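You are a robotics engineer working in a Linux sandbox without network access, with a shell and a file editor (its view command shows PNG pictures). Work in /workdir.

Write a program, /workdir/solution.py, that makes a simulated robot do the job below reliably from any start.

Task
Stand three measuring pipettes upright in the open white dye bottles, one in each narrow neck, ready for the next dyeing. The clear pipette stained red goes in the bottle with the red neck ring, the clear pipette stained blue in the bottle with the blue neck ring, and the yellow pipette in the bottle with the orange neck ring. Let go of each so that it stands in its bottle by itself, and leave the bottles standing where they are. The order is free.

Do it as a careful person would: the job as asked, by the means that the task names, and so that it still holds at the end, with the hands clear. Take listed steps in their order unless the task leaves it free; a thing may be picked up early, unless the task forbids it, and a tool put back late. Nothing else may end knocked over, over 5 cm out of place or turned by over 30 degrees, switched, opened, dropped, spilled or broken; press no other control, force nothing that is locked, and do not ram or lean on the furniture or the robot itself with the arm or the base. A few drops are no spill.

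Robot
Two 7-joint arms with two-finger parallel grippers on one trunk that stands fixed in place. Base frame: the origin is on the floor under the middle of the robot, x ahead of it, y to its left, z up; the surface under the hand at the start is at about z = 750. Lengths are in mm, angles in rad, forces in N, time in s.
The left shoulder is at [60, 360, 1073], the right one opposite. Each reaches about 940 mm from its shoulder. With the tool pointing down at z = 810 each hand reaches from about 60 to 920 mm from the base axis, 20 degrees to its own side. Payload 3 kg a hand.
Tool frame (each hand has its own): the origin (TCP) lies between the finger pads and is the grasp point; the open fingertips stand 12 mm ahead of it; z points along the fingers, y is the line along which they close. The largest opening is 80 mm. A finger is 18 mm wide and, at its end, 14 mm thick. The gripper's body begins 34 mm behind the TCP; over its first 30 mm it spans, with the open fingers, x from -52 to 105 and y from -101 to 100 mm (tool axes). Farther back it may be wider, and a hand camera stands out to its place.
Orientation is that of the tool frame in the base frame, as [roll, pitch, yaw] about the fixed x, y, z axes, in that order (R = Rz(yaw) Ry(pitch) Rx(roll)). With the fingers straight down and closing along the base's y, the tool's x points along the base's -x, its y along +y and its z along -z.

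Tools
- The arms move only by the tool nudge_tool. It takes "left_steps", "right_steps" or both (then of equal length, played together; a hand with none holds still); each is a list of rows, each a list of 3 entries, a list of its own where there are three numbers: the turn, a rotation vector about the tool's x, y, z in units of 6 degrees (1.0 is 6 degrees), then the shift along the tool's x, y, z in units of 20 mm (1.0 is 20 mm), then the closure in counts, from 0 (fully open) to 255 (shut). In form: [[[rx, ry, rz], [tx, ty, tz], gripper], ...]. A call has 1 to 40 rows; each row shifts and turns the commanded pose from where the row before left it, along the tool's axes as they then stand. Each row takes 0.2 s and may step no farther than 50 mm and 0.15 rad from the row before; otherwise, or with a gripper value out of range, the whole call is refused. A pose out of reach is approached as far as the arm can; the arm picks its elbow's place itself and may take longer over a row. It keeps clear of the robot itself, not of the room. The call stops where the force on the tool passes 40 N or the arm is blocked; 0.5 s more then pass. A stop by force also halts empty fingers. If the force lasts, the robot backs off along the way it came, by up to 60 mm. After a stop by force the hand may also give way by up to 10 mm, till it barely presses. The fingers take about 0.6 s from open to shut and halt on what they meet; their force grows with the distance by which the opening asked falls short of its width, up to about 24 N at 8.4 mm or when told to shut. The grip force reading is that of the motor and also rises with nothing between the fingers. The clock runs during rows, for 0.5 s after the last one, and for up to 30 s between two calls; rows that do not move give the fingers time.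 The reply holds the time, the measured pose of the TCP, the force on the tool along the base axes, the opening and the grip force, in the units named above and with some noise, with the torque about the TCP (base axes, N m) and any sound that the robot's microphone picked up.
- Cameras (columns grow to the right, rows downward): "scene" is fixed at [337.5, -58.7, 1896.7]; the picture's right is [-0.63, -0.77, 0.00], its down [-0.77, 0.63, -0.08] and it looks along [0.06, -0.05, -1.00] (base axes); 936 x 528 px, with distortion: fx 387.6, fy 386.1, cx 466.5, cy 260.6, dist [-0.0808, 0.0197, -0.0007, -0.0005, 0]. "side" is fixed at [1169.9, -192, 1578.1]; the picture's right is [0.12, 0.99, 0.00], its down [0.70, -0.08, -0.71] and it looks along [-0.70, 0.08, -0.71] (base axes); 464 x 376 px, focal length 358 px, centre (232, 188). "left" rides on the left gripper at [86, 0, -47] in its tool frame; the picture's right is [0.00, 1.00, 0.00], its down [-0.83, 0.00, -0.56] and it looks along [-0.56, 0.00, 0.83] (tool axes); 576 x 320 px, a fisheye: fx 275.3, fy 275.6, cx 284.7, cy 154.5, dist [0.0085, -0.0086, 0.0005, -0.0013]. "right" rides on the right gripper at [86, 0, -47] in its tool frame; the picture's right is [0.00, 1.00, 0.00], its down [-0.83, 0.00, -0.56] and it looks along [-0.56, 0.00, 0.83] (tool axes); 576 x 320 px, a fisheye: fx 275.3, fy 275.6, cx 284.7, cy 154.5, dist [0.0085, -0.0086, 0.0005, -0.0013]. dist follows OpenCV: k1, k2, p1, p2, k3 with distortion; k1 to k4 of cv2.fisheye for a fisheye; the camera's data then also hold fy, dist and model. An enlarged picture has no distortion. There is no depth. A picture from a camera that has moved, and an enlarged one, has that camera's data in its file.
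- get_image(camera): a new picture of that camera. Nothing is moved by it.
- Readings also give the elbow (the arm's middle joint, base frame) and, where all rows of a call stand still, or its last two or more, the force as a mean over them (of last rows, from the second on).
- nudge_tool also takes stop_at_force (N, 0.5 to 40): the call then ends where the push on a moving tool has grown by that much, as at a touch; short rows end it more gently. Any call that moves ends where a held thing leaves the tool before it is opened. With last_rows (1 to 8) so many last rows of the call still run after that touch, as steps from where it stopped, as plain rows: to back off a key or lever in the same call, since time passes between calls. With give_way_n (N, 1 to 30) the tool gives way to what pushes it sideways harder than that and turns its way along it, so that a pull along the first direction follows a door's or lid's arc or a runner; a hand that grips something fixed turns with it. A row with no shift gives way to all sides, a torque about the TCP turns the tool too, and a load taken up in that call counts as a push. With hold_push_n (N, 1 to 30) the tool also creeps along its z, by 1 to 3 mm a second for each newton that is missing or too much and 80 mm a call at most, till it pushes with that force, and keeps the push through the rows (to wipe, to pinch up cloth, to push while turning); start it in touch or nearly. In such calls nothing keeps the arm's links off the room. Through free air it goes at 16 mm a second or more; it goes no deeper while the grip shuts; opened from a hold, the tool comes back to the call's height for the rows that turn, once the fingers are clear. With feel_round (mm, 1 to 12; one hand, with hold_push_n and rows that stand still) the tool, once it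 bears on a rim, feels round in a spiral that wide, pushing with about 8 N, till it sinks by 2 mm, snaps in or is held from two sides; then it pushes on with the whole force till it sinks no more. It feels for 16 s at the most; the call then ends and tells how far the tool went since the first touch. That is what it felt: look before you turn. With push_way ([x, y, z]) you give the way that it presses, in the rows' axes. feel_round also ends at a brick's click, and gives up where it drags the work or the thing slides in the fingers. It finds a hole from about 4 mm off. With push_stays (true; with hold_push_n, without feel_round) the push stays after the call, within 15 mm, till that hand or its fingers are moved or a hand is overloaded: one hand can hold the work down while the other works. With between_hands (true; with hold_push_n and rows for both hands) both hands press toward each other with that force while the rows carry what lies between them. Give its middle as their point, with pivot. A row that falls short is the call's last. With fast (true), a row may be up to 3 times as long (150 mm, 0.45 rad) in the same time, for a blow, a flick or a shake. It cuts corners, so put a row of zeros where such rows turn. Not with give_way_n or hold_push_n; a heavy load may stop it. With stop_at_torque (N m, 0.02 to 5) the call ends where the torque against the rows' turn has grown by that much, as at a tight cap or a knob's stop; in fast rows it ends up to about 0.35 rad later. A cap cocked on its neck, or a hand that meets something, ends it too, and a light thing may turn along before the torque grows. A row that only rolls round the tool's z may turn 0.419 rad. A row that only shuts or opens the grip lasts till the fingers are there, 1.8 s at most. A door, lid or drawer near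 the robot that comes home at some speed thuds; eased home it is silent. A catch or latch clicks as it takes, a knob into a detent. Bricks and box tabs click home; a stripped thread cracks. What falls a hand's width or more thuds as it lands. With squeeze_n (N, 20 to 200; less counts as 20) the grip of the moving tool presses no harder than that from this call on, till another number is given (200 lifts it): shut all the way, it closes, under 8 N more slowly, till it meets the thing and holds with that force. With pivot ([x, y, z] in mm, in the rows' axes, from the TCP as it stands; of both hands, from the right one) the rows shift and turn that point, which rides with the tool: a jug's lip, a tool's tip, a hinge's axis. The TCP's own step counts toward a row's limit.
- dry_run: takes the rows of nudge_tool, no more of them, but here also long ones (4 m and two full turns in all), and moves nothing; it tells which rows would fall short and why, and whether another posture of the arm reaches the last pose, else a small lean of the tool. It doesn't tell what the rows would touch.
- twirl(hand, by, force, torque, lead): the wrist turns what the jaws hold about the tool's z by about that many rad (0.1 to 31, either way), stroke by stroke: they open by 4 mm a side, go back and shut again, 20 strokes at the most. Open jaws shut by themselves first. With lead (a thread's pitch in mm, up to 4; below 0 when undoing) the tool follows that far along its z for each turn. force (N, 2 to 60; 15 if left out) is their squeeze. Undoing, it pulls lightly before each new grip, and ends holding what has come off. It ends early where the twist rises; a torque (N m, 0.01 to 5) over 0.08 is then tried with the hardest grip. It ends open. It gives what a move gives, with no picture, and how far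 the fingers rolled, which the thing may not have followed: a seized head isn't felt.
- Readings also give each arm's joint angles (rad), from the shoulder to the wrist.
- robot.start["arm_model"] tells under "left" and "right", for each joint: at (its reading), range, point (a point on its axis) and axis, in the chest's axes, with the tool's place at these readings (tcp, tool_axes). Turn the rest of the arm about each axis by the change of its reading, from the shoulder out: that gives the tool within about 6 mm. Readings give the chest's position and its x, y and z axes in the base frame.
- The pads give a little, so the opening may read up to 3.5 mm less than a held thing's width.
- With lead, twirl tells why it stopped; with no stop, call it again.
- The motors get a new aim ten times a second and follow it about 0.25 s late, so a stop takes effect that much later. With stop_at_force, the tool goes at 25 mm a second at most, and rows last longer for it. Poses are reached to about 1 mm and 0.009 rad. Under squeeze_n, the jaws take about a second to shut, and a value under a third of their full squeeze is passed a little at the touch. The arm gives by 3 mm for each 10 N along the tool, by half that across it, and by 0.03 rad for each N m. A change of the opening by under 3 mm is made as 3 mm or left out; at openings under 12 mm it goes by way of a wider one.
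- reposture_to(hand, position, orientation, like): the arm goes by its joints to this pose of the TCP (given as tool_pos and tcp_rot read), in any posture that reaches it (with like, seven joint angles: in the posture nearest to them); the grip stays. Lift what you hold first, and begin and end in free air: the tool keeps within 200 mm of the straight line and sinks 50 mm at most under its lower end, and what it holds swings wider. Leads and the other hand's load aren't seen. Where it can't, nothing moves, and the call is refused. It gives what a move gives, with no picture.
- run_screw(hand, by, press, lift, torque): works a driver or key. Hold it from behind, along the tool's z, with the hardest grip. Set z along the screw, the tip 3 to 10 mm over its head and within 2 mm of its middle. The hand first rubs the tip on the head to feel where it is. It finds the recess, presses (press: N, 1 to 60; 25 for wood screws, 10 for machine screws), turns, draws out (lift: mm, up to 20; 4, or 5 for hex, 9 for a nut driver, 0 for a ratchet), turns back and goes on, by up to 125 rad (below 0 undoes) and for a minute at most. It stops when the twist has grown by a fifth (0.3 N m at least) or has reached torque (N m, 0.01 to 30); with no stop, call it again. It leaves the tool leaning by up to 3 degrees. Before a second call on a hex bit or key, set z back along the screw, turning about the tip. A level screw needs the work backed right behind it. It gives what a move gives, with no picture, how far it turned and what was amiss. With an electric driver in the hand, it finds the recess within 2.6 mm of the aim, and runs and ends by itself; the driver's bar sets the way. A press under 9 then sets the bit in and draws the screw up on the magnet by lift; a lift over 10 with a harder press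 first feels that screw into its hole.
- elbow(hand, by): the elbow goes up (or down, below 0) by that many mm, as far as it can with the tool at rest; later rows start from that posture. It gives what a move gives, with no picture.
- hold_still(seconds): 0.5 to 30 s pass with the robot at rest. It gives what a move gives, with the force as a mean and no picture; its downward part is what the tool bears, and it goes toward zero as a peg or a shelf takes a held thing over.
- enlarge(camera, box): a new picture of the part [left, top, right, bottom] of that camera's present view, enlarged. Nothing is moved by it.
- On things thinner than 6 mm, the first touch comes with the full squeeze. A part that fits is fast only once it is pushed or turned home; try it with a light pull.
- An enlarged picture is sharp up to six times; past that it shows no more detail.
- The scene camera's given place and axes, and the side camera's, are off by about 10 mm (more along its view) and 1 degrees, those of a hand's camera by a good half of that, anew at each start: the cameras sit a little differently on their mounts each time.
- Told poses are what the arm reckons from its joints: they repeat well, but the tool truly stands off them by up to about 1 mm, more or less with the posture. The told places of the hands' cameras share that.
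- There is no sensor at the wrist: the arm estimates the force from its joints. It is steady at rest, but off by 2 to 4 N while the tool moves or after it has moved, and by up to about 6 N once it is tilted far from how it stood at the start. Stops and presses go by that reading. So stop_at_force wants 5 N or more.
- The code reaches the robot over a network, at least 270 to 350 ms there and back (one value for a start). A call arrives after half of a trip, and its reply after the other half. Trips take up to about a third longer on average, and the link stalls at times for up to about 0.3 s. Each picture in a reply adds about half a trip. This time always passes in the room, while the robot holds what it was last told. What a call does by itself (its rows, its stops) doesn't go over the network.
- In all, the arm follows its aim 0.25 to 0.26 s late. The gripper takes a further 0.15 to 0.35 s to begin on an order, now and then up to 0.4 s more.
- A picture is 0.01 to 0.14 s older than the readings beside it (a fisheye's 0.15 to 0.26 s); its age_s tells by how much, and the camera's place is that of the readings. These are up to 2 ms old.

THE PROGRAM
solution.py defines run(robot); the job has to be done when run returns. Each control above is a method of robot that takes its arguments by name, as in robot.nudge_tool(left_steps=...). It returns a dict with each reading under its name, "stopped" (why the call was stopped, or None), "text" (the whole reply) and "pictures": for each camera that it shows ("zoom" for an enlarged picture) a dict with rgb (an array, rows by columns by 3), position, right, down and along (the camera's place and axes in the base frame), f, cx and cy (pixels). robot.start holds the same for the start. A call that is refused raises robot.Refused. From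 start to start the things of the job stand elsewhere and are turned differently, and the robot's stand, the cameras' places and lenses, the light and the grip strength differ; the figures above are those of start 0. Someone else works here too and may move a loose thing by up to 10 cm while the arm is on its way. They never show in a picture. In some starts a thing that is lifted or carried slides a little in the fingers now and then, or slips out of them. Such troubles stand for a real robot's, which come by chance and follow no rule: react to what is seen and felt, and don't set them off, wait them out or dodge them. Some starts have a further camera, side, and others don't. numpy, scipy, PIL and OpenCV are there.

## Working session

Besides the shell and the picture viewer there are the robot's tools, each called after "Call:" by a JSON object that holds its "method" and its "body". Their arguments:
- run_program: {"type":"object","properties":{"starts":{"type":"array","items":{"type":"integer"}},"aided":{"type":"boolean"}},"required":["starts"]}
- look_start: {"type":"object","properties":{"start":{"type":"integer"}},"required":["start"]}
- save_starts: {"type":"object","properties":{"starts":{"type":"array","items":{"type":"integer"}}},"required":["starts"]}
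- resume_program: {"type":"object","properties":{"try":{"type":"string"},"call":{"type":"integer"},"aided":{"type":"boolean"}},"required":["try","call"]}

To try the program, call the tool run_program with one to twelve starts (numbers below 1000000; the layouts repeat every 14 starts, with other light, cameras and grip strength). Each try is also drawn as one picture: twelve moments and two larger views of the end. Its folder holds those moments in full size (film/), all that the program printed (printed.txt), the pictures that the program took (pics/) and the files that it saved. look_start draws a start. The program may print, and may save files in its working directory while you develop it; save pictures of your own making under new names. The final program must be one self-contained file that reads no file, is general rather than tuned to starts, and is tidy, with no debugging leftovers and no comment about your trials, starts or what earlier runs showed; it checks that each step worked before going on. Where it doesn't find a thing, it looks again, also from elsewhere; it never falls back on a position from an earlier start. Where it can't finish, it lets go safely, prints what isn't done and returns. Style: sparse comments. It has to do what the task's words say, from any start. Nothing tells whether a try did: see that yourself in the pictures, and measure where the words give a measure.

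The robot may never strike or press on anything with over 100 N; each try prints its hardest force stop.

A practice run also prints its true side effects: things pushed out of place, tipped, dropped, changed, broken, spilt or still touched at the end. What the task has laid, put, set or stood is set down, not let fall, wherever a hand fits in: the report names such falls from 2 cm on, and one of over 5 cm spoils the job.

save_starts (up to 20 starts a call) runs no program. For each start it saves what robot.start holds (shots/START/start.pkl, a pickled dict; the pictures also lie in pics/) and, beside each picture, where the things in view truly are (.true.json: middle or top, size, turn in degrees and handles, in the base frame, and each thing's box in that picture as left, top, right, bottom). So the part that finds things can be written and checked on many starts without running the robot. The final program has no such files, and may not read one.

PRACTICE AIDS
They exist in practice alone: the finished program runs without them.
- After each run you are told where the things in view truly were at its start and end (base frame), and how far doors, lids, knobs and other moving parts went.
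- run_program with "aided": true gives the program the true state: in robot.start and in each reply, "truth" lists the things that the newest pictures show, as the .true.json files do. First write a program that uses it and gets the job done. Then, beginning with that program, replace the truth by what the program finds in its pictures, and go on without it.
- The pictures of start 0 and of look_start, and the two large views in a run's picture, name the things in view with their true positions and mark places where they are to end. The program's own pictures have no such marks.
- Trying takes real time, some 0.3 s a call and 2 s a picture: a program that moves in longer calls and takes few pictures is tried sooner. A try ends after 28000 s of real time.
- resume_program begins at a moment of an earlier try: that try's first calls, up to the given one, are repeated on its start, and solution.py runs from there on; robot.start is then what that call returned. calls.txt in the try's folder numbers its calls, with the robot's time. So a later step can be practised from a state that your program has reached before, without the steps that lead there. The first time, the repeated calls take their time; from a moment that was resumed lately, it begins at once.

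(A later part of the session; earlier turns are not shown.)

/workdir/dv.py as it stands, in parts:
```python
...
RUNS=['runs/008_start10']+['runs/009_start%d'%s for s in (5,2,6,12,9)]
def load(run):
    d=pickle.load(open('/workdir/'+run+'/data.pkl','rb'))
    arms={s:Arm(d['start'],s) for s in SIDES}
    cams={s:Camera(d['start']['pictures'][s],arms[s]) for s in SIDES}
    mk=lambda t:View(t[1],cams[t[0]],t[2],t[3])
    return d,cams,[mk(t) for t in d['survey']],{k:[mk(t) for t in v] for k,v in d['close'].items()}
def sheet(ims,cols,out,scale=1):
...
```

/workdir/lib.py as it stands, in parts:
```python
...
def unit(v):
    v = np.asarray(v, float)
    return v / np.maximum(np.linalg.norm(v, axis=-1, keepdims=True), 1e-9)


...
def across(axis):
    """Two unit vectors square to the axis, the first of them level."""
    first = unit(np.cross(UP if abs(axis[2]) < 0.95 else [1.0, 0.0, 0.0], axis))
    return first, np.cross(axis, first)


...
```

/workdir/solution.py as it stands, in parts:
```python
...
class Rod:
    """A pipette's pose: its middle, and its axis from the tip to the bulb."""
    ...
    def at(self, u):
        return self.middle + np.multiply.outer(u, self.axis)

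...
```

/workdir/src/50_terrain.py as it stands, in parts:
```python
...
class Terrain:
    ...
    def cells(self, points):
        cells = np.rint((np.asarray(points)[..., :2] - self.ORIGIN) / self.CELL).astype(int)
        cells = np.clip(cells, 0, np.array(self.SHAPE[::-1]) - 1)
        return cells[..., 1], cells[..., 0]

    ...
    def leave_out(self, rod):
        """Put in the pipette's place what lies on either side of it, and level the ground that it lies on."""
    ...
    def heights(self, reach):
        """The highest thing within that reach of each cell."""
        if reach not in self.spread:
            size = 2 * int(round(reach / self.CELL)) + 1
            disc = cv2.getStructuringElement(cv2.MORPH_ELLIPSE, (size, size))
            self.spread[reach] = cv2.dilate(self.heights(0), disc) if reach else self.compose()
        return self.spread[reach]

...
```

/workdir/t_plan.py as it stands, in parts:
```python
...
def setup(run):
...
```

```bash
cd /workdir && cat src/44_relief.py src/50_terrain.py src/60_motion.py
```

```text
# ---------------------------------------------------------------- heights from several pictures

def smooth_choice(cost, step=0.06, jump=0.7):
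    """The cheapest level for each cell, where neighbours prefer to agree (semi-global matching)."""
    total = np.zeros_like(cost)
    for source, target in ((cost, total), (cost.transpose(1, 0, 2), total.transpose(1, 0, 2))):
        for way in (1, -1):
            running = np.zeros_like(source[0])
            for row, sums in zip(source[::way], target[::way]):
                running -= running.min(1, keepdims=True)
                padded = np.pad(running, ((0, 0), (1, 1)), constant_values=jump)
                running = row + np.minimum(np.minimum(running, jump), np.minimum(padded[:, 2:], padded[:, :-2]) + step)
                sums += running
    return total.argmin(2)


def appearance(view, hidden):
    """Half-size channels to compare: two tints, brightness and fine detail; zero where a thing is to be ignored."""
    seen = view.seen.copy()
    for rod in hidden:
        for u in np.arange(-HALF, HALF, 2.0):
            radius = (radius_at(u) + 2.5) / view.pixel_size(rod.at(u))
            cv2.circle(seen, tuple(int(v) for v in np.rint(view.project(rod.at(u)))), int(radius) + 2, 0, -1)
    tone = cv2.GaussianBlur(np.log(view.rgb + 25), (0, 0), 1.2)[::2, ::2]
    light = tone.mean(2)
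    detail = light - cv2.GaussianBlur(light, (0, 0), 2.0)
    look = np.dstack([2.0 * (tone[..., 0] - tone[..., 1]), 2.0 * (tone[..., 2] - tone[..., 1]),
                      0.7 * light, 0.3 * detail / (np.abs(detail) + 0.04)])
    return (look + 10) * seen[::2, ::2, None].astype(np.float32)


def surface_heights(view, others, looks):
    """For each pixel of a view the height of what it shows, and whether another view sees that too."""
    levels = np.concatenate([1060 - 1 / np.linspace(1 / 1060, 1 / 315, 24), TABLE + np.arange(0, 124, 3.0)])
    own, double = looks[view], np.diag([2.0, 2.0, 1.0])
    costs, shared = [], []
    for z in levels:
        to_plane = np.linalg.inv(view.homography(z)) @ double
        flats = [warp(looks[other], np.linalg.inv(double) @ other.homography(z) @ to_plane, own.shape[1::-1])
                 for other in others]
        gaps = [cv2.transform(cv2.absdiff(flat, own), np.ones((1, 4))) for flat in flats]
        gaps = np.sort([cv2.blur(np.where(gap > 8, np.float32(0.4), np.minimum(gap, 0.8)), (3, 3)) for gap in gaps], 0)
        costs.append(gaps[:2].mean(0) + 1e-4 * max(z - TABLE, 0))
        shared.append(np.any([flat[..., 0] > 5 for flat in flats], 0))
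    choice = smooth_choice(np.dstack(costs))
    known = np.take_along_axis(np.array(shared), choice[None], 0)[0] & (own[..., 0] > 5)
    return cv2.medianBlur(levels[choice].astype(np.float32), 3), known


def neighbours(view, views):
    """The views that share the most of the table with this one."""
    bounds = view.footprint(TABLE)
    own = view.flatten(view.seen, bounds, TABLE, 10)
    others = [other for other in views if np.linalg.norm(other.position - view.position) > 50]
    return sorted(others, key=lambda other: -int((own & other.flatten(other.seen, bounds, TABLE, 10)).sum()))[:4]


def relief(views, bounds, cell, hidden):
    """For each cell of these bounds the height above which the views see free air; not a number if they don't."""
    looks = {view: appearance(view, hidden) for view in views}
    depths = []
    for view in views:
        heights, known = surface_heights(view, neighbours(view, views), looks)
        depths.append(cv2.resize((2000 - heights) * known, view.seen.shape[::-1], interpolation=cv2.INTER_NEAREST))
    result = TABLE
    x, y = np.meshgrid(np.arange(bounds[0], bounds[2], cell), np.arange(bounds[1], bounds[3], cell))
    for z in TABLE + np.arange(0, 127, 2.0):
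        seen = 2000 - np.array([view.flatten(depth, bounds, z, cell) for view, depth in zip(views, depths)])
        free, solid = (seen < z - 1.5).sum(0), (np.abs(seen - z) <= 2.5).sum(0)
        filled = (free == 0) | (solid > 1) & (free <= solid) | (solid > 0) & (free == 1) & (z < TABLE + 62)
        for rod in hidden:
            offsets = np.dstack([x, y, np.full(x.shape, z)]) - rod.middle
            along = np.clip(offsets @ rod.axis, -HALF, HALF)
            filled &= np.linalg.norm(offsets - along[..., None] * rod.axis, axis=2) > radius_at(along) + 7
        result = np.where(filled, z, result)
    result = cv2.medianBlur(result.astype(np.float32), 3)
    witnesses = np.min([sum(view.flatten(view.seen, bounds, level, cell) for view in views) for level in (TABLE, z)], 0)
    return np.where((witnesses > 1) & (result < z), result - 1.5, np.nan)


# ---------------------------------------------------------------- what stands on the table

class Terrain:
    """Heights over the table. What has not been measured counts as cluttered, more so far from the work."""

    CELL = 2.0
    ORIGIN = np.array([0.0, -900.0])
    SHAPE = (900, 650)

    def __init__(self):
        self.y, self.x = np.indices(self.SHAPE) * self.CELL + self.ORIGIN[::-1, None, None]
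        self.measured = np.full(self.SHAPE, np.nan, np.float32)
        self.bottles, self.filled, self.work = {}, set(), []
        self.spread = {}

    def changed(self):
        self.spread = {}

    def cells(self, points):
        cells = np.rint((np.asarray(points)[..., :2] - self.ORIGIN) / self.CELL).astype(int)
        cells = np.clip(cells, 0, np.array(self.SHAPE[::-1]) - 1)
        return cells[..., 1], cells[..., 0]

    def measure(self, views, middle, reach, hidden=()):
        rows, columns = self.cells([middle[:2] - reach, middle[:2] + reach])
        bounds = (self.ORIGIN + self.CELL * np.column_stack([columns, rows])).ravel()
        heights = relief(views, bounds, self.CELL, hidden)
        np.copyto(self.measured[slice(*rows), slice(*columns)], heights, where=~np.isnan(heights))
        self.changed()

    def leave_out(self, rod):
        """Put in the pipette's place what lies on either side of it, and level the ground that it lies on."""
        side, width = across(rod.axis)[0], 11.0
        offsets = np.dstack([self.x - rod.middle[0], self.y - rod.middle[1]])
        u, v = offsets @ rod.axis[:2] / (rod.axis[:2] @ rod.axis[:2]), offsets @ side[:2]
        ground = np.clip(rod.at(BULB)[2] - radius_at(BULB), TABLE - 1, TABLE + 4)
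        self.measured[(self.measured < ground + 5.5) & (np.hypot(u, v) < 200)] = ground
        strip = (np.abs(u) < HALF + 10) & (np.abs(v) < width)
        u, share = u[strip], 0.5 + 0.5 * v[strip] / width
        left, right = (self.measured[self.cells(rod.at(u) + sign * width * side)] for sign in (1, -1))
        under = np.maximum(rod.at(u)[:, 2] - radius_at(u), ground)
        beside = np.minimum(share * left + (1 - share) * right, self.measured[strip])
        self.measured[strip] = np.where(np.abs(v[strip]) < 8, np.fmin(beside, under), beside)
        self.changed()

    def heights(self, reach):
        """The highest thing within that reach of each cell."""
        if reach not in self.spread:
            size = 2 * int(round(reach / self.CELL)) + 1
            disc = cv2.getStructuringElement(cv2.MORPH_ELLIPSE, (size, size))
            self.spread[reach] = cv2.dilate(self.heights(0), disc) if reach else self.compose()
        return self.spread[reach]

    def compose(self):
        away = np.full(self.SHAPE, np.inf)
        for point in self.work + list(self.bottles.values()):
            away = np.minimum(away, np.hypot(self.x - point[0], self.y - point[1]))
        heights = TABLE + np.interp(away, (130, 170, 240, 300), (60, 120, 120, 265))
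        heights = np.where(np.isnan(self.measured), heights, self.measured)
        for colour, rim in self.bottles.items():
            r = np.hypot(self.x - rim[0], self.y - rim[1])
            shape = rim[2] - np.interp(r, (NECK, NECK + 1, RING + 1, BODY + 1), (0, 15, 17, SHOULDER_DROP - 6))
            heights = np.where(r < BODY + 1, shape, heights)
            heights[r < BODY + 9] = np.minimum(heights, shape)[r < BODY + 9]
            if colour in self.filled:
                heights[r < BODY] = rim[2] + 2 * HALF - BOTTLE_DEPTH + 6
        return heights.astype(np.float32)

    def clearance(self, points, reach):
        return points[..., 2] - self.heights(reach)[self.cells(points)]


# ---------------------------------------------------------------- moving and looking

class Body:
    """Both arms with their cameras; every move is checked against the terrain and the other arm."""

    def __init__(self, robot):
        self.robot = robot
        self.arms = {side: Arm(robot.start, side) for side in SIDES}
        self.cameras = {side: Camera(robot.start["pictures"][side], self.arms[side]) for side in SIDES}
        self.terrain = Terrain()
        self.random = np.random.default_rng(0)

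    def call(self, control, **arguments):
        try:
            reply = getattr(self.robot, control)(**arguments)
        except self.robot.Refused as refusal:
            raise Setback(f"{control} was refused: {refusal}") from None
        for arm in self.arms.values():
            arm.read(reply)
        return reply

    def nudge(self, arm, steps, **options):
        closure = int(round(255 * (1 - arm.opening / 80)))
        rows = [[[float(v) for v in spin / rad(6)], [float(v) for v in shift / 20], closure] for spin, shift in steps]
        return self.call("nudge_tool", **{arm.side + "_steps": rows}, **options)

    def slide(self, arm, p, R=None, step=30.0, touch=None):
        """Move the tool in a straight line; says whether it got there."""
        R = arm.R if R is None else R
        spin, shift = Rotation.from_matrix(arm.R.T @ R).as_rotvec(), arm.R.T @ (p - arm.p)
        count = min(int(max(np.linalg.norm(shift) / step, np.linalg.norm(spin) / 0.1)) + 1, 40)
        steps = [(spin / count, turn(-spin * i / count) @ shift / count) for i in range(count)]
        reply = self.nudge(arm, steps, **({"stop_at_force": touch} if touch else {}))
        return not reply["stopped"] and np.linalg.norm(arm.p - p) < 4

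    def grip(self, arm, opening):
        arm.opening = opening
        still = [(np.zeros(3), np.zeros(3))]
        self.nudge(arm, still * (6 if opening == 0 else 2), squeeze_n=SQUEEZE)

    def room(self, arm, q, other_q=None):
        """The least clearance that postures leave for a move through free air, above where a bottle might stand."""
        other = self.arms[OTHER[arm.side]]
        centres, radii = arm.balls(q, with_load=True)
        above = np.minimum(self.terrain.clearance(centres, 50), centres[..., 2] - TABLE - BOTTLE_HEIGHT) - radii
        loads = slice(LINK_BALLS.stop + len(HAND_BALLS), None)
        above[:, loads] = np.minimum(self.terrain.clearance(centres, 16), centres[..., 2] - TABLE - BOTTLE_HEIGHT)[:, loads]
        gap = arms_gap(arm, q, other, other.q if other_q is None else other_q)
        return np.min([above[:, 3:].min(1), own_gap(arm, q), gap - 10], axis=0)

    def link_room(self, arm, q):
        """The least clearance of the forearm and wrist, for postures with the hand down among the things."""
        centres, radii = arm.balls(q)
        return (self.terrain.clearance(centres, 50) - radii)[:, 3:LINK_BALLS.stop].min(1)

    def skin_room(self, p, R, skin, reach):
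        return self.terrain.clearance(place(p, R, skin), reach).min(1)

    def postures(self, arm, p, R):
        """For each pose the most comfortable posture and its cost, infinite where there is none."""
        seeds = arm.seeds(p, R)
        count = seeds.shape[1]
        q, arrived = arm.inverse(np.repeat(p, count, 0), np.repeat(R, count, 0), seeds.reshape(-1, 7))
        cost = np.where(arrived & (own_gap(arm, q) > 0), arm.strain(q) + 0.08 * np.abs(q - arm.q).sum(1), np.inf)
        best = cost.reshape(-1, count).argmin(1) + count * np.arange(len(p))
        return q[best], cost[best]

    def route(self, arm, goal):
        """Postures that lead to the goal by straight joint moves, or None."""
        start_room, goal_room = self.room(arm, np.array([arm.q, goal]))

        def free(a, b):
            q = np.linspace(a, b, int(np.abs(b - a).max() / 0.04) + 2)
            need = np.minimum(15.0, np.minimum(start_room - 3 + 60 * np.abs(q - arm.q).max(1),
                                               goal_room - 3 + 60 * np.abs(q - goal).max(1)))
            return (self.room(arm, q) >= need).all()

        if free(arm.q, goal):
            return [goal]
        share = self.random.uniform(0.1, 0.9, (300, 1))
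        vias = share * arm.q + (1 - share) * goal + self.random.normal(0, 0.35, (300, 7)) - [0, 0.2, 0, 0, 0, 0, 0]
        vias = np.clip(vias, arm.low + 0.2, arm.high - 0.2)
        vias = vias[(self.room(arm, vias) > 30) & (vias[:, 3] > 0.8)]
        vias = vias[np.argsort(np.linalg.norm(vias - arm.q, axis=1) + np.linalg.norm(vias - goal, axis=1))][:60]
        firsts = [via for via in vias if free(arm.q, via)]
        for via in firsts:
            if free(via, goal):
                return [via, goal]
        lasts = [via for via in vias if free(via, goal)]
        return next(([a, b, goal] for a in firsts[:8] for b in lasts[:8] if free(a, b)), None)

    def swing(self, arm, goal):
        """Go to a posture through free air, in legs short enough to stay near a straight line."""
        route = self.route(arm, goal)
        if route is None:
            raise Setback(f"the {arm.side} arm has no free way")
        for posture in route:
            start = arm.q
            for legs in range(1, 6):
                path = arm.forward(np.linspace(start, posture, 8 * legs + 1))[0]
                bows = [path[i:i + 9] - np.linspace(path[i], path[i + 8], 9) for i in range(0, 8 * legs, 8)]
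                if np.linalg.norm(bows, axis=-1).max() < 100 and np.min(bows, (0, 1))[2] > -30:
                    break
            for q in np.linspace(start, posture, legs + 1)[1:]:
                p, R = arm.forward(q)[:2]
                reply = self.call("reposture_to", hand=arm.side, position=p[0].tolist(), like=q.tolist(),
                                  orientation=Rotation.from_matrix(R[0]).as_euler("xyz").tolist())
                if reply["stopped"]:
                    raise Setback(f"the {arm.side} arm was stopped: {reply['stopped']}")

    def go(self, arm, p, R, extra=0.0):
        """Go to the cheapest of these poses that has room; gives its index."""
        q, cost = self.postures(arm, p, R)
        cost = np.where(self.room(arm, q) > 10, cost + extra, np.inf)
        for i in np.argsort(cost)[:5]:
            if np.isfinite(cost[i]) and self.route(arm, q[i]) is not None:
                self.swing(arm, q[i])
                return i
        raise Setback(f"the {arm.side} arm has no room for that pose")

    def standoff(self, arm, p, R, q, way):
        """The nearest posture with free air round it, straight along that way from the pose; or None."""
        distances = np.arange(0, 261, 20.0)
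        postures, arrived = arm.inverse(p + distances[:, None] * way, R, np.tile(q, (len(distances), 1)))
        good = np.minimum.accumulate(arrived) & (self.room(arm, postures) > 14)
        return postures[good.argmax()] if good.any() else None

    def withdraw(self, arm, way=UP):
        """Slide out into free air."""
        if self.room(arm, arm.q[None])[0] < 8:
            posture = self.standoff(arm, arm.p, arm.R, arm.q, way)
            self.slide(arm, arm.p + 60 * way if posture is None else arm.forward(posture)[0][0], step=20.0)

    def park(self, arm):
        spots = arm.shoulder + grid((380, 450), (0, 80 * np.sign(arm.shoulder[1])), (150, 220))
        if np.linalg.norm(spots - arm.p, axis=1).min() > 20:
            self.go(arm, spots, np.tile(np.diag([-1.0, 1.0, -1.0]), (len(spots), 1, 1)), 0.2 * np.arange(len(spots)))

    def camera_poses(self, arm, target, eyes, spins):
        """Tool poses that put the camera at each eye, facing the target, for each spin about the line of sight."""
        camera = self.cameras[arm.side]
        eyes, spins = np.repeat(eyes, len(spins), 0), np.tile(spins, len(eyes))
        along = unit(target - eyes)
        right = unit(np.cross(heading(spins) - 0.5 * along * [0, 0, 1], along))
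        R = np.stack([right, np.cross(along, right), along], -1) @ turn([rad(-6), 0, 0]) @ camera.axes.T
        return eyes - R @ camera.offset, R

    def look_from(self, arm, target, eyes, extra=0.0, spins=rad(np.arange(0, 360, 30))):
        """Bring the camera to the cheapest of these eyes."""
        eyes = np.atleast_2d(eyes)
        p, R = self.camera_poses(arm, target, eyes, spins)
        self.go(arm, p, R, np.repeat(np.broadcast_to(extra, len(eyes)), len(spins)))

    def snap(self, arm, points, margin=0.0):
        camera = self.cameras[arm.side]
        reply = self.robot.enlarge(camera=arm.side, box=camera.box_round(arm, points, margin))
        return View(reply["pictures"]["zoom"], camera, (arm.p, arm.R), arm.width)
```

```bash
cd /workdir && cat src/70_plans.py dv.py t_plan.py t_plan2.py
```

```text
# ---------------------------------------------------------------- choosing grips and poses

def grips_on(rod, u, slant, roll, flip):
    """Tool poses that pinch the pipette at u, and the ways of approach square to it.

    At no slant the fingers point along the pipette to its tip, with no roll they come from above,
    and with a positive flip the camera is on the tip's side."""
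    u, slant, roll, flip = (np.asarray(part, float)[:, None] for part in np.broadcast_arrays(u, slant, roll, flip))
    level, upper = across(rod.axis)
    inward = -np.cos(roll) * upper - np.sin(roll) * level
    z = np.sin(slant) * inward - np.cos(slant) * rod.axis
    x = -flip * (np.sin(slant) * rod.axis + np.cos(slant) * inward)
    return rod.at(u[:, 0]), np.stack([x, np.cross(z, x), z], -1), inward


def poses_holding(load, middles, axes, spins):
    """Tool poses that give a held pipette these middles and axes, each with its spin about the axis."""
    middles, axes, spins = np.broadcast_arrays(middles, axes, np.asarray(spins)[:, None])
    R = turn(axes * spins) @ np.array([turn_between(load.axis, axis) for axis in axes])
    return middles - R @ load.middle, R


def second_grips(load):
    """Where the other hand can take a held pipette by its bulb: poses in the holder's tool frame, and costs."""
    rolls = rad(np.arange(0, 360, 30))
    level, upper = across(load.axis)
    first = np.arctan2(level[1], upper[1])
    p, R, _ = grips_on(load, BULB_GRIP + 2, 0.0, first + rolls, 1.0)
    skin = np.vstack([PALM_SKIN, finger_skin(TAKING_OPENING, 6)])
    boxes = np.vstack([hand_boxes(40), finger_boxes(6)])
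    gaps = np.min([box_distance(place(p + shift, R, skin), boxes).min(1)
                   for shift in (0, 40 * load.axis, 40 * UP)], axis=0)
    cost = 0.8 * np.abs(np.sin(rolls)) + 0.1 * np.maximum(14 - gaps, 0)
    return p[gaps > 5], R[gaps > 5], cost[gaps > 5]


class Planner(Body):
    """Chooses among sampled poses by cost; after setbacks the costs are jittered so that other ones get a turn."""

    def __init__(self, robot):
        super().__init__(robot)
        self.jitter = 0.0

    def shaken(self, cost):
        return cost + self.jitter * self.random.random(cost.shape)

    def working_postures(self, arm, p, R):
        q, cost = self.postures(arm, p, R)
        other = self.arms[OTHER[arm.side]]
        return q, np.where((self.link_room(arm, q) > 5) & (arms_gap(arm, q, other, other.q) > 15), cost, np.inf)

    def plan_standing(self, arm, load, rim):
        """Poses with the pipette upright in the bottle, the best first: costs, places, turns, postures and falls."""
        spins = rad(np.arange(0, 360, 15))
        p, R = poses_holding(load, rim + (HALF - BOTTLE_DEPTH + 2) * UP, UP, spins)
        fall = np.maximum(3 - self.skin_room(p, R, finger_skin(RELEASE_OPENING, 6), 2), 0)
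        p = p + fall[:, None] * UP
        path = (p, p - 25 * R[:, :, 2], p - RETREAT * R[:, :, 2])
        hard = np.min([self.skin_room(spot, R, PALM_SKIN, 6) for spot in path], axis=0)
        soft = np.min([self.skin_room(spot, R, PALM_SKIN, 20) for spot in path], axis=0)
        q, cost = self.working_postures(arm, p, R)
        for shift in ((BOTTLE_DEPTH + HOVER) * UP, -RETREAT * R[:, :, 2]):
            cost[~arm.inverse(p + shift, R, q)[1]] = np.inf
        cost = np.where((hard > 5) & (fall < 42), cost + 0.05 * np.clip(15 - soft, 0, 20) + 0.1 * fall, np.inf)
        order = np.argsort(self.shaken(cost))
        return cost[order], p[order], R[order], q[order], fall[order]

    def free_grips(self, rod):
        """Grips on a lying pipette that leave the hand clear of the things round it."""
        slants, rolls, flips = rad([30, 45, 60, 75, 90]), rad([0, -12, 12, -24, 24, -36, 36]), (1, -1)
        rows = np.vstack([grid([BULB_GRIP], slants, rolls, flips),
                          grid((-38, -28, -18, -6, 6), rad([60, 75, 90, 105, 120]), rolls, flips)])
        p, R, inward = grips_on(rod, *rows.T)
        bite = 12 * np.sin(rows[:, 1]) + 9 * np.abs(np.cos(rows[:, 1]))
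        found = []
        for opening, surcharge in ((34.0, 0.0), (24.0, 0.5)):
            skin = np.vstack([finger_skin(opening), finger_skin(2 * radius_at(BULB))])
            shallow = np.maximum(0.8 - self.skin_room(p, R, skin, 2), 0) / -inward[:, 2]
            for i in np.nonzero(bite - shallow > np.where(rows[:, 0] > BULB_FROM, 4.5, 2.8))[0]:
                spot = p[i] - shallow[i] * inward[i]
                path, turns = spot - np.outer((0, APPROACH / 2, APPROACH), inward[i]), np.tile(R[i], (3, 1, 1))
                load = rod.to_tool(spot, R[i])
                if (self.skin_room(path, turns, PALM_SKIN, 4).min() < 3
                        or self.skin_room(path[1:], turns[1:], skin, 2).min() < 1
                        or box_distance(load.at(np.linspace(-HALF, HALF, 38)), PALM_BOXES).min() < 10):
                    continue
                tight = (np.clip(10 - self.skin_room(path[:1], turns[:1], PALM_SKIN, 12)[0], 0, 15) / 15
                         + np.clip(-self.skin_room(path[:1], turns[:1], skin, 6)[0], 0, 6) / 8)
                cost = surcharge + tight + 0.25 * max(8 - bite[i] + shallow[i], 0) + 1.5 * rows[i, 2] ** 2
                found.append(Grip(cost, spot, R[i], inward[i], opening, load, tuple(rows[i, [0, 1, 3]])))
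        return found

    def plan_grip(self, rod, rim):
        """The hand, the grip and the posture above it that lead to the bottle most easily."""
        grips = self.free_grips(rod)
        if not grips:
            raise Setback("no grip has room round the pipette")
        options = []
        for arm in self.arms.values():
            q, cost = self.working_postures(arm, np.array([g.p for g in grips]), np.array([g.R for g in grips]))
            cost = self.shaken(cost + [grip.cost for grip in grips])
            onward = {}
            for i in np.argsort(cost)[:np.isfinite(cost).sum()]:
                grip = grips[i]
                if grip.kind not in onward and grip.kind[0] > BULB_FROM:
                    onward[grip.kind] = self.plan_standing(arm, grip.load, rim)[0][0]
                elif grip.kind not in onward and len(onward) < 24:
                    onward[grip.kind] = HANDOVER_COST + min(second_grips(grip.load)[2], default=np.inf)
                options.append((cost[i] + onward.get(grip.kind, np.inf), arm, grip, q[i]))
        for cost, arm, grip, q in sorted(options, key=lambda option: option[0])[:25]:
            arm.load = grip.load
            posture = self.standoff(arm, grip.p - APPROACH * grip.inward, grip.R, q, UP)
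            arm.load = None
            if np.isfinite(cost) and posture is not None and self.route(arm, posture) is not None:
                return arm, grip, posture
        raise Setback("neither hand reaches a grip on the pipette")

    def plan_handover(self, giver, taker):
        """The giver's posture, the taker's posture, and the taker's pose in the giver's tool frame."""
        grips = second_grips(giver.load)
        x, z, swerve, rise, spins = grid((480, 580), (TABLE + 215, TABLE + 270), rad([-30, 0, 30]), rad([30, 55]),
                                         rad(np.arange(0, 360, 30))).T
        axes = heading(np.sign(taker.shoulder[1]) * np.pi / 2 + swerve, rise)
        p, R = poses_holding(giver.load, np.column_stack([x, 0.1 * giver.shoulder[1] + 0 * x, z]), axes, spins)
        q, cost = self.postures(giver, p, R)
        cost = self.shaken(np.where(self.room(giver, q) > 14, cost + (z - z.min()) / 200, np.inf))
        pairs = grid(np.argsort(cost)[:min(np.isfinite(cost).sum(), 50)], range(len(grips[0]))).astype(int)
        if len(pairs):
            i, j = pairs.T
            other_q, other_cost = self.postures(taker, p[i] + np.einsum("nij,nj->ni", R[i], grips[0][j]), R[i] @ grips[1][j])
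            clear = (arms_gap(giver, q[i], taker, other_q, hands=False) > 20) & (self.link_room(taker, other_q) > 30)
            total = np.where(clear, cost[i] + other_cost + grips[2][j], np.inf)
            best = total.argmin()
            if np.isfinite(total[best]):
                return q[i[best]], other_q[best], grips[0][j[best]], grips[1][j[best]]
        raise Setback("the hands find no way to pass the pipette")
import pickle, glob, sys, numpy as np, cv2
src=''.join(open(f).read() for f in sorted(glob.glob('/workdir/src/*.py')))
open('/workdir/lib.py','w').write(src)
from lib import *
import lib
RUNS=['runs/008_start10']+['runs/009_start%d'%s for s in (5,2,6,12,9)]
def load(run):
    d=pickle.load(open('/workdir/'+run+'/data.pkl','rb'))
    arms={s:Arm(d['start'],s) for s in SIDES}
    cams={s:Camera(d['start']['pictures'][s],arms[s]) for s in SIDES}
    mk=lambda t:View(t[1],cams[t[0]],t[2],t[3])
    return d,cams,[mk(t) for t in d['survey']],{k:[mk(t) for t in v] for k,v in d['close'].items()}
def sheet(ims,cols,out,scale=1):
    h=max(i.shape[0] for i in ims); w=max(i.shape[1] for i in ims)
    rows=(len(ims)+cols-1)//cols
    S=np.zeros((rows*h,cols*w,3),np.uint8)
    for k,i in enumerate(ims):
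        i=np.clip(i,0,255).astype(np.uint8)
        if i.ndim==2: i=np.dstack([i]*3)
        S[k//cols*h:k//cols*h+i.shape[0],k%cols*w:k%cols*w+i.shape[1]]=i
    if scale!=1: S=cv2.resize(S,None,fx=scale,fy=scale,interpolation=cv2.INTER_AREA if scale<1 else cv2.INTER_LINEAR)
    cv2.imwrite(out,S[...,::-1])
def true_rod(d,name):
    t=[t for t in d['truth'] if t['name']==name][-1]
    return Rod(t['centre'],heading(rad(t['yaw']),rad(t['tilt'])))
NAMES=['yellow pipette','red-stained pipette','blue-stained pipette','green pipette']
def calibrated(run):
    import os
    d,c,sv,cl=load(run); f='/workdir/'+run+'/cal.pkl'
    if not os.path.exists(f):
        calibrate(sv); pickle.dump({s:c[s].error for s in SIDES},open(f,'wb'))
    e=pickle.load(open(f,'rb'))
    for s in SIDES: c[s].error=e[s]; balance_colours(c[s],sv)
    for v in sv+sum(cl.values(),[]): v.settle()
    return d,c,sv,cl
np.set_printoptions(precision=2,suppress=True,linewidth=200)
def crop(v,centre,half=110,z=None,rods=(),cols=((0,255,0),(255,0,255),(255,255,0),(0,255,255)),scale=2):
    im=np.clip(v.rgb,0,255).astype(np.uint8).copy(); im=cv2.resize(im,None,fx=scale,fy=scale,interpolation=cv2.INTER_CUBIC)
    for r,c in zip(rods,list(cols)*9):
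        P=v.project(silhouette(v.position,r.middle[None],r.axis[None],OUTLINE)[0][0])
        for p in P: cv2.circle(im,tuple(np.rint(((p+.5)*scale-.5)*16).astype(int)),8,c,-1,cv2.LINE_AA,4)
    c=v.project(np.asarray(centre,float))*scale; h=int(half/v.pixel_size(centre)*scale)
    return cv2.resize(cv2.getRectSubPix(im,(2*h,2*h),(float(c[0]),float(c[1]))),(440,440),interpolation=cv2.INTER_AREA)
from dv import *
import time
class Fake:
    def __init__(s,start): s.start=start
def setup(run):
    import os
    d,c,sv,cl=calibrated(run)
    P=Planner(Fake(d['start'])); P.cameras=c
    for arm in P.arms.values():
        spot=arm.shoulder+[380,0,150]; q,_=P.postures(arm,spot[None],np.diag([-1.,1,-1])[None]); arm.q=q[0]; arm.p=spot; arm.R=np.diag([-1.,1,-1])
    f=run+'/terr.pkl'
    if not os.path.exists(f):
        P.terrain.bottles=find_bottles(sv); P.terrain.measure(sv,np.array([640,0.]),600); out={}; base=P.terrain.measured.copy()
        for n in cl:
            P.terrain.measured=base.copy(); r=fit_rod(cl[n],true_rod(d,n)); P.terrain.measure(cl[n],r.at(30.),190,[r]); out[n]=(r.middle,r.axis,P.terrain.measured.copy())
        pickle.dump((P.terrain.bottles,out),open(f,'wb'))
    P.terrain.bottles,out=pickle.load(open(f,'rb'))
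    P.terrain.work=[o[0] for o in out.values()]
    return P,out
if __name__=='__main__':
  for run in RUNS:
    P,out=setup(run)
    for n,(m,a,H) in out.items():
        r=Rod(m,a); P.terrain.measured=H.copy(); P.terrain.leave_out(r)
        rim=P.terrain.bottles[BOTTLE_FOR[n.split('-')[0].split()[0]]]
        t=time.time()
        try:
            arm,g,q=P.plan_grip(r,rim)
            s='%s u=%d a=%d flip=%d roll=%d open=%d cost %.2f off %.1f'%(arm.side,g.kind[0],np.degrees(g.kind[1]),g.kind[2],np.degrees(np.arcsin(g.R[2,1])),g.opening,g.cost,np.linalg.norm(g.p-r.at(g.kind[0])))
            t=time.time()-t
            if g.kind[0]>34:
                c,p,R,q,fall=P.plan_standing(arm,g.load,rim); s+=' stand %.2f z=%s fall %.1f n=%d'%(c[0],R[0][:,2],fall[0],np.isfinite(c).sum())
            else:
                arm.load=g.load; t2=time.time(); h=P.plan_handover(arm,P.arms[OTHER[arm.side]]); s+=' handover %.1fs %s'%(time.time()-t2,arm.forward(h[0])[0][0]); arm.load=None
        except Setback as e: s=str(e); t=time.time()-t
        print(run[-7:],n[:4],'%.1fs'%t,s)
from t_plan import *
ims=[]
for run in RUNS:
    P,out=setup(run)
    for n,(m,a,H) in out.items():
        r=Rod(m,a); P.terrain.measured=H.copy(); P.terrain.leave_out(r)
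        U,V=np.meshgrid(np.arange(-100,140,.8),np.arange(-70,70,.8))
        l=across(a)[0]; pts=m+U[...,None]*unit(a*[1,1,0])+V[...,None]*l
        h=P.terrain.heights(0)[P.terrain.cells(pts)]
        k=12 if n[0]=='y' else 2.8
        ims.append(cv2.applyColorMap(np.clip((h-747)*k,0,255).astype(np.uint8),cv2.COLORMAP_TURBO)[...,::-1])
        if n[0]=='y': print(r.at(BULB)[2])
sheet(ims,6,'v/a.png')
```

```bash
cd /workdir && cat > t_plan3.py <<'EOF'
from t_plan import *
ims=[]
for run in RUNS:
    P,out=setup(run)
    for n,(m,a,H) in out.items():
        if n[0]!='y': continue
        r=Rod(m,a); P.terrain.measured=H.copy(); P.terrain.leave_out(r)
        U,V=np.meshgrid(np.arange(-200,240,1.),np.arange(-200,200,1.))
        l=across(a)[0]; pts=m+U[...,None]*unit(a*[1,1,0])+V[...,None]*l
        h=P.terrain.heights(0)[P.terrain.cells(pts)]
        im=cv2.applyColorMap(np.clip((h-747)*2.2,0,255).astype(np.uint8),cv2.COLORMAP_TURBO)[...,::-1].copy()
        im[np.isnan(P.terrain.measured[P.terrain.cells(pts)])]//=2
        cv2.line(im,(200-74,200),(274,200),(255,255,255),1); cv2.circle(im,(256,200),3,(255,255,255))
        cv2.rectangle(im,(256-21,98),(256+21,302),(255,255,255))
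        ims.append(im)
        print(run,r.at(BULB),r.axis)
sheet(ims,3,'v/a.png')
EOF
python t_plan3.py
```

```text
runs/008_start10 [707.74 185.25 754.25] [1.   0.02 0.03]
runs/009_start5 [312.59  -5.4  756.2 ] [-0.04 -1.    0.03]
runs/009_start2 [525.85 208.61 758.18] [-1.   -0.05  0.03]
runs/009_start6 [344.09 211.38 757.44] [-0.36  0.93  0.03]
runs/009_start12 [343.37 125.37 756.59] [ 0.14 -0.99  0.03]
runs/009_start9 [324.12  64.07 756.03] [ 0.2  -0.98  0.04]
```

View /workdir/v/a.png

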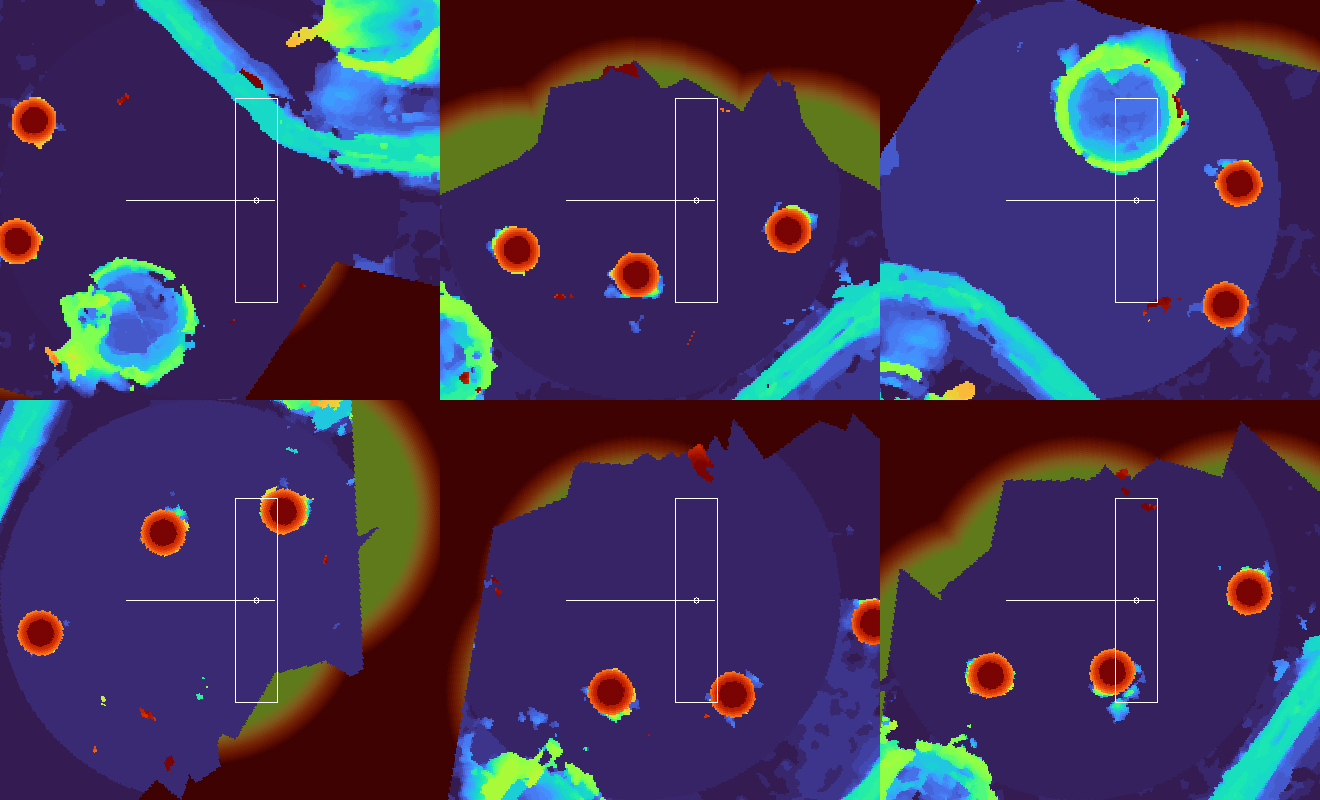

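```bash
cd /workdir && ls runs/007_start0/pics | head -60; ls runs/004_start0/pics | head -60; cat runs/007_start0/calls.txt | cut -c1-150 | head -50
```

```text
000_left.json
000_left.png
000_right.json
000_right.png
000_scene.json
000_scene.png
000_side.json
000_side.png
008_zoom.json
008_zoom.png
011_zoom.json
011_zoom.png
015_zoom.json
015_zoom.png
017_zoom.json
017_zoom.png
020_zoom.json
020_zoom.png
022_zoom.json
022_zoom.png
025_zoom.json
025_zoom.png
027_zoom.json
027_zoom.png
030_zoom.json
030_zoom.png
031_zoom.json
031_zoom.png
000_left.json
000_left.png
000_right.json
000_right.png
000_scene.json
000_scene.png
000_side.json
000_side.png
007_zoom.json
007_zoom.png
009_zoom.json
009_zoom.png
013_zoom.json
013_zoom.png
017_zoom.json
017_zoom.png
018_zoom.json
018_zoom.png
021_zoom.json
021_zoom.png
023_zoom.json
023_zoom.png
025_zoom.json
025_zoom.png
028_zoom.json
028_zoom.png
029_zoom.json
029_zoom.png
037_zoom.json
037_zoom.png
039_zoom.json
039_zoom.png
042_zoom.json
042_zoom.png
047_zoom.json
047_zoom.png
050_zoom.json
050_zoom.png
051_side.json
051_side.png
053_zoom.json
053_zoom.png
057_zoom.json
057_zoom.png
058_zoom.json
058_zoom.png
1 2.2 s reposture_to
2 4.9 s reposture_to
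3 6.7 s nudge_tool
4 11.6 s nudge_tool
5 15.2 s nudge_tool
6 15.4 s enlarge
7 18.0 s nudge_tool
8 19.8 s nudge_tool
9 20.1 s enlarge
10 25.4 s reposture_to
11 28.2 s reposture_to
12 28.6 s enlarge
13 29.7 s nudge_tool
14 30.0 s enlarge
15 31.2 s nudge_tool
16 31.5 s enlarge
17 34.5 s nudge_tool
18 34.7 s enlarge
19 39.9 s nudge_tool
20 40.2 s enlarge
21 42.4 s nudge_tool
22 42.7 s enlarge
23 45.0 s nudge_tool
24 45.2 s enlarge
25 45.7 s enlarge
```

```bash
cd /workdir && python - <<'EOF'
import json,glob
for s in range(14):
    fs=sorted(glob.glob('shots/%d/pics/*.true.json'%s)) or sorted(glob.glob('shots/%d/*.true.json'%s))
    T={}
    for f in fs:
        d=json.load(open(f))
        for t in (d if isinstance(d,list) else d.get('things',d)):
            T[t['name']+str(t.get('centre',''))]=t
    if s==0:
        for t in T.values(): print({k:v for k,v in t.items() if k!='box'})
    break
EOF
```

```text
{'name': 'red-stained pipette', 'centre': [707.0, -148.0, 801.0], 'size': [148.0, 10.0, 13.0], 'yaw': 154.0, 'tilt': 24, 'foot_top_z': [765.0, 837.0]}
{'name': 'dye bottle', 'centre': [390.0, -50.0, 808.0], 'size': [43.0, 43.0, 116.0], 'yaw': 90.0, 'tilt': 0, 'foot_top_z': [750.0, 866.0]}
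{'name': 'blue-stained pipette', 'centre': [822.0, -335.0, 800.0], 'size': [148.0, 10.0, 13.0], 'yaw': 93.0, 'tilt': 0, 'foot_top_z': [794.0, 807.0]}
{'name': 'dye bottle', 'centre': [340.0, -200.0, 808.0], 'size': [43.0, 43.0, 116.0], 'yaw': 90.0, 'tilt': 0, 'foot_top_z': [750.0, 866.0]}
{'name': 'yellow pipette', 'centre': [316.0, 149.0, 755.0], 'size': [148.0, 10.0, 13.0], 'yaw': 173.0, 'tilt': 2, 'foot_top_z': [746.0, 764.0]}
{'name': 'dye bottle', 'centre': [370.0, 70.0, 808.0], 'size': [43.0, 43.0, 116.0], 'yaw': 90.0, 'tilt': 0, 'foot_top_z': [750.0, 866.0]}
{'name': 'orange-dotted dough ball', 'centre': [555.0, -330.0, 774.0], 'size': [50.0, 50.0, 42.0], 'yaw': 90.0, 'tilt': 0, 'foot_top_z': [753.0, 795.0]}
{'name': 'blue-patched dough ball', 'centre': [622.0, -401.0, 775.0], 'size': [54.0, 49.0, 43.0], 'yaw': 90.0, 'tilt': 0, 'foot_top_z': [753.0, 796.0]}
{'name': 'orange-flecked dough ball', 'centre': [575.0, -418.0, 774.0], 'size': [52.0, 46.0, 41.0], 'yaw': 90.0, 'tilt': 0, 'foot_top_z': [753.0, 794.0]}
{'name': 'split dough ball', 'centre': [621.0, -269.0, 774.0], 'size': [48.0, 50.0, 42.0], 'yaw': 90.0, 'tilt': 0, 'foot_top_z': [753.0, 795.0]}
{'name': 'plastic bowl', 'centre': [510.0, -460.0, 780.0], 'size': [119.0, 117.0, 55.0], 'yaw': 90.0, 'tilt': 0, 'foot_top_z': [753.0, 808.0]}
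{'name': 'blue-striped dough ball', 'centre': [726.0, -440.0, 775.0], 'size': [51.0, 51.0, 44.0], 'yaw': 90.0, 'tilt': 0, 'foot_top_z': [753.0, 797.0]}
{'name': 'dented dough ball', 'centre': [580.0, -529.0, 776.0], 'size': [51.0, 54.0, 45.0], 'yaw': 90.0, 'tilt': 0, 'foot_top_z': [753.0, 798.0]}
{'name': 'green pipette', 'centre': [587.0, 168.0, 755.0], 'size': [148.0, 10.0, 13.0], 'yaw': 101.0, 'tilt': 2, 'foot_top_z': [746.0, 764.0]}
{'name': 'speckled dough ball', 'centre': [770.0, -386.0, 775.0], 'size': [52.0, 52.0, 45.0], 'yaw': 90.0, 'tilt': 0, 'foot_top_z': [753.0, 798.0]}
{'name': 'plastic bowl', 'centre': [485.0, 150.0, 777.0], 'size': [116.0, 114.0, 55.0], 'yaw': 90.0, 'tilt': 0, 'foot_top_z': [750.0, 805.0]}
```

```bash
cd /workdir && python - <<'EOF'
from dv import *
fs=['runs/007_start0/pics/%03d_zoom.png'%i for i in (17,20,22,25,27,30)]+['runs/004_start0/pics/%03d_zoom.png'%i for i in (37,39,42,47,50,57)]
sheet([cv2.imread(f)[...,::-1] for f in fs],4,'v/a.png',0.65)
EOF
```

```text
(no output)
```

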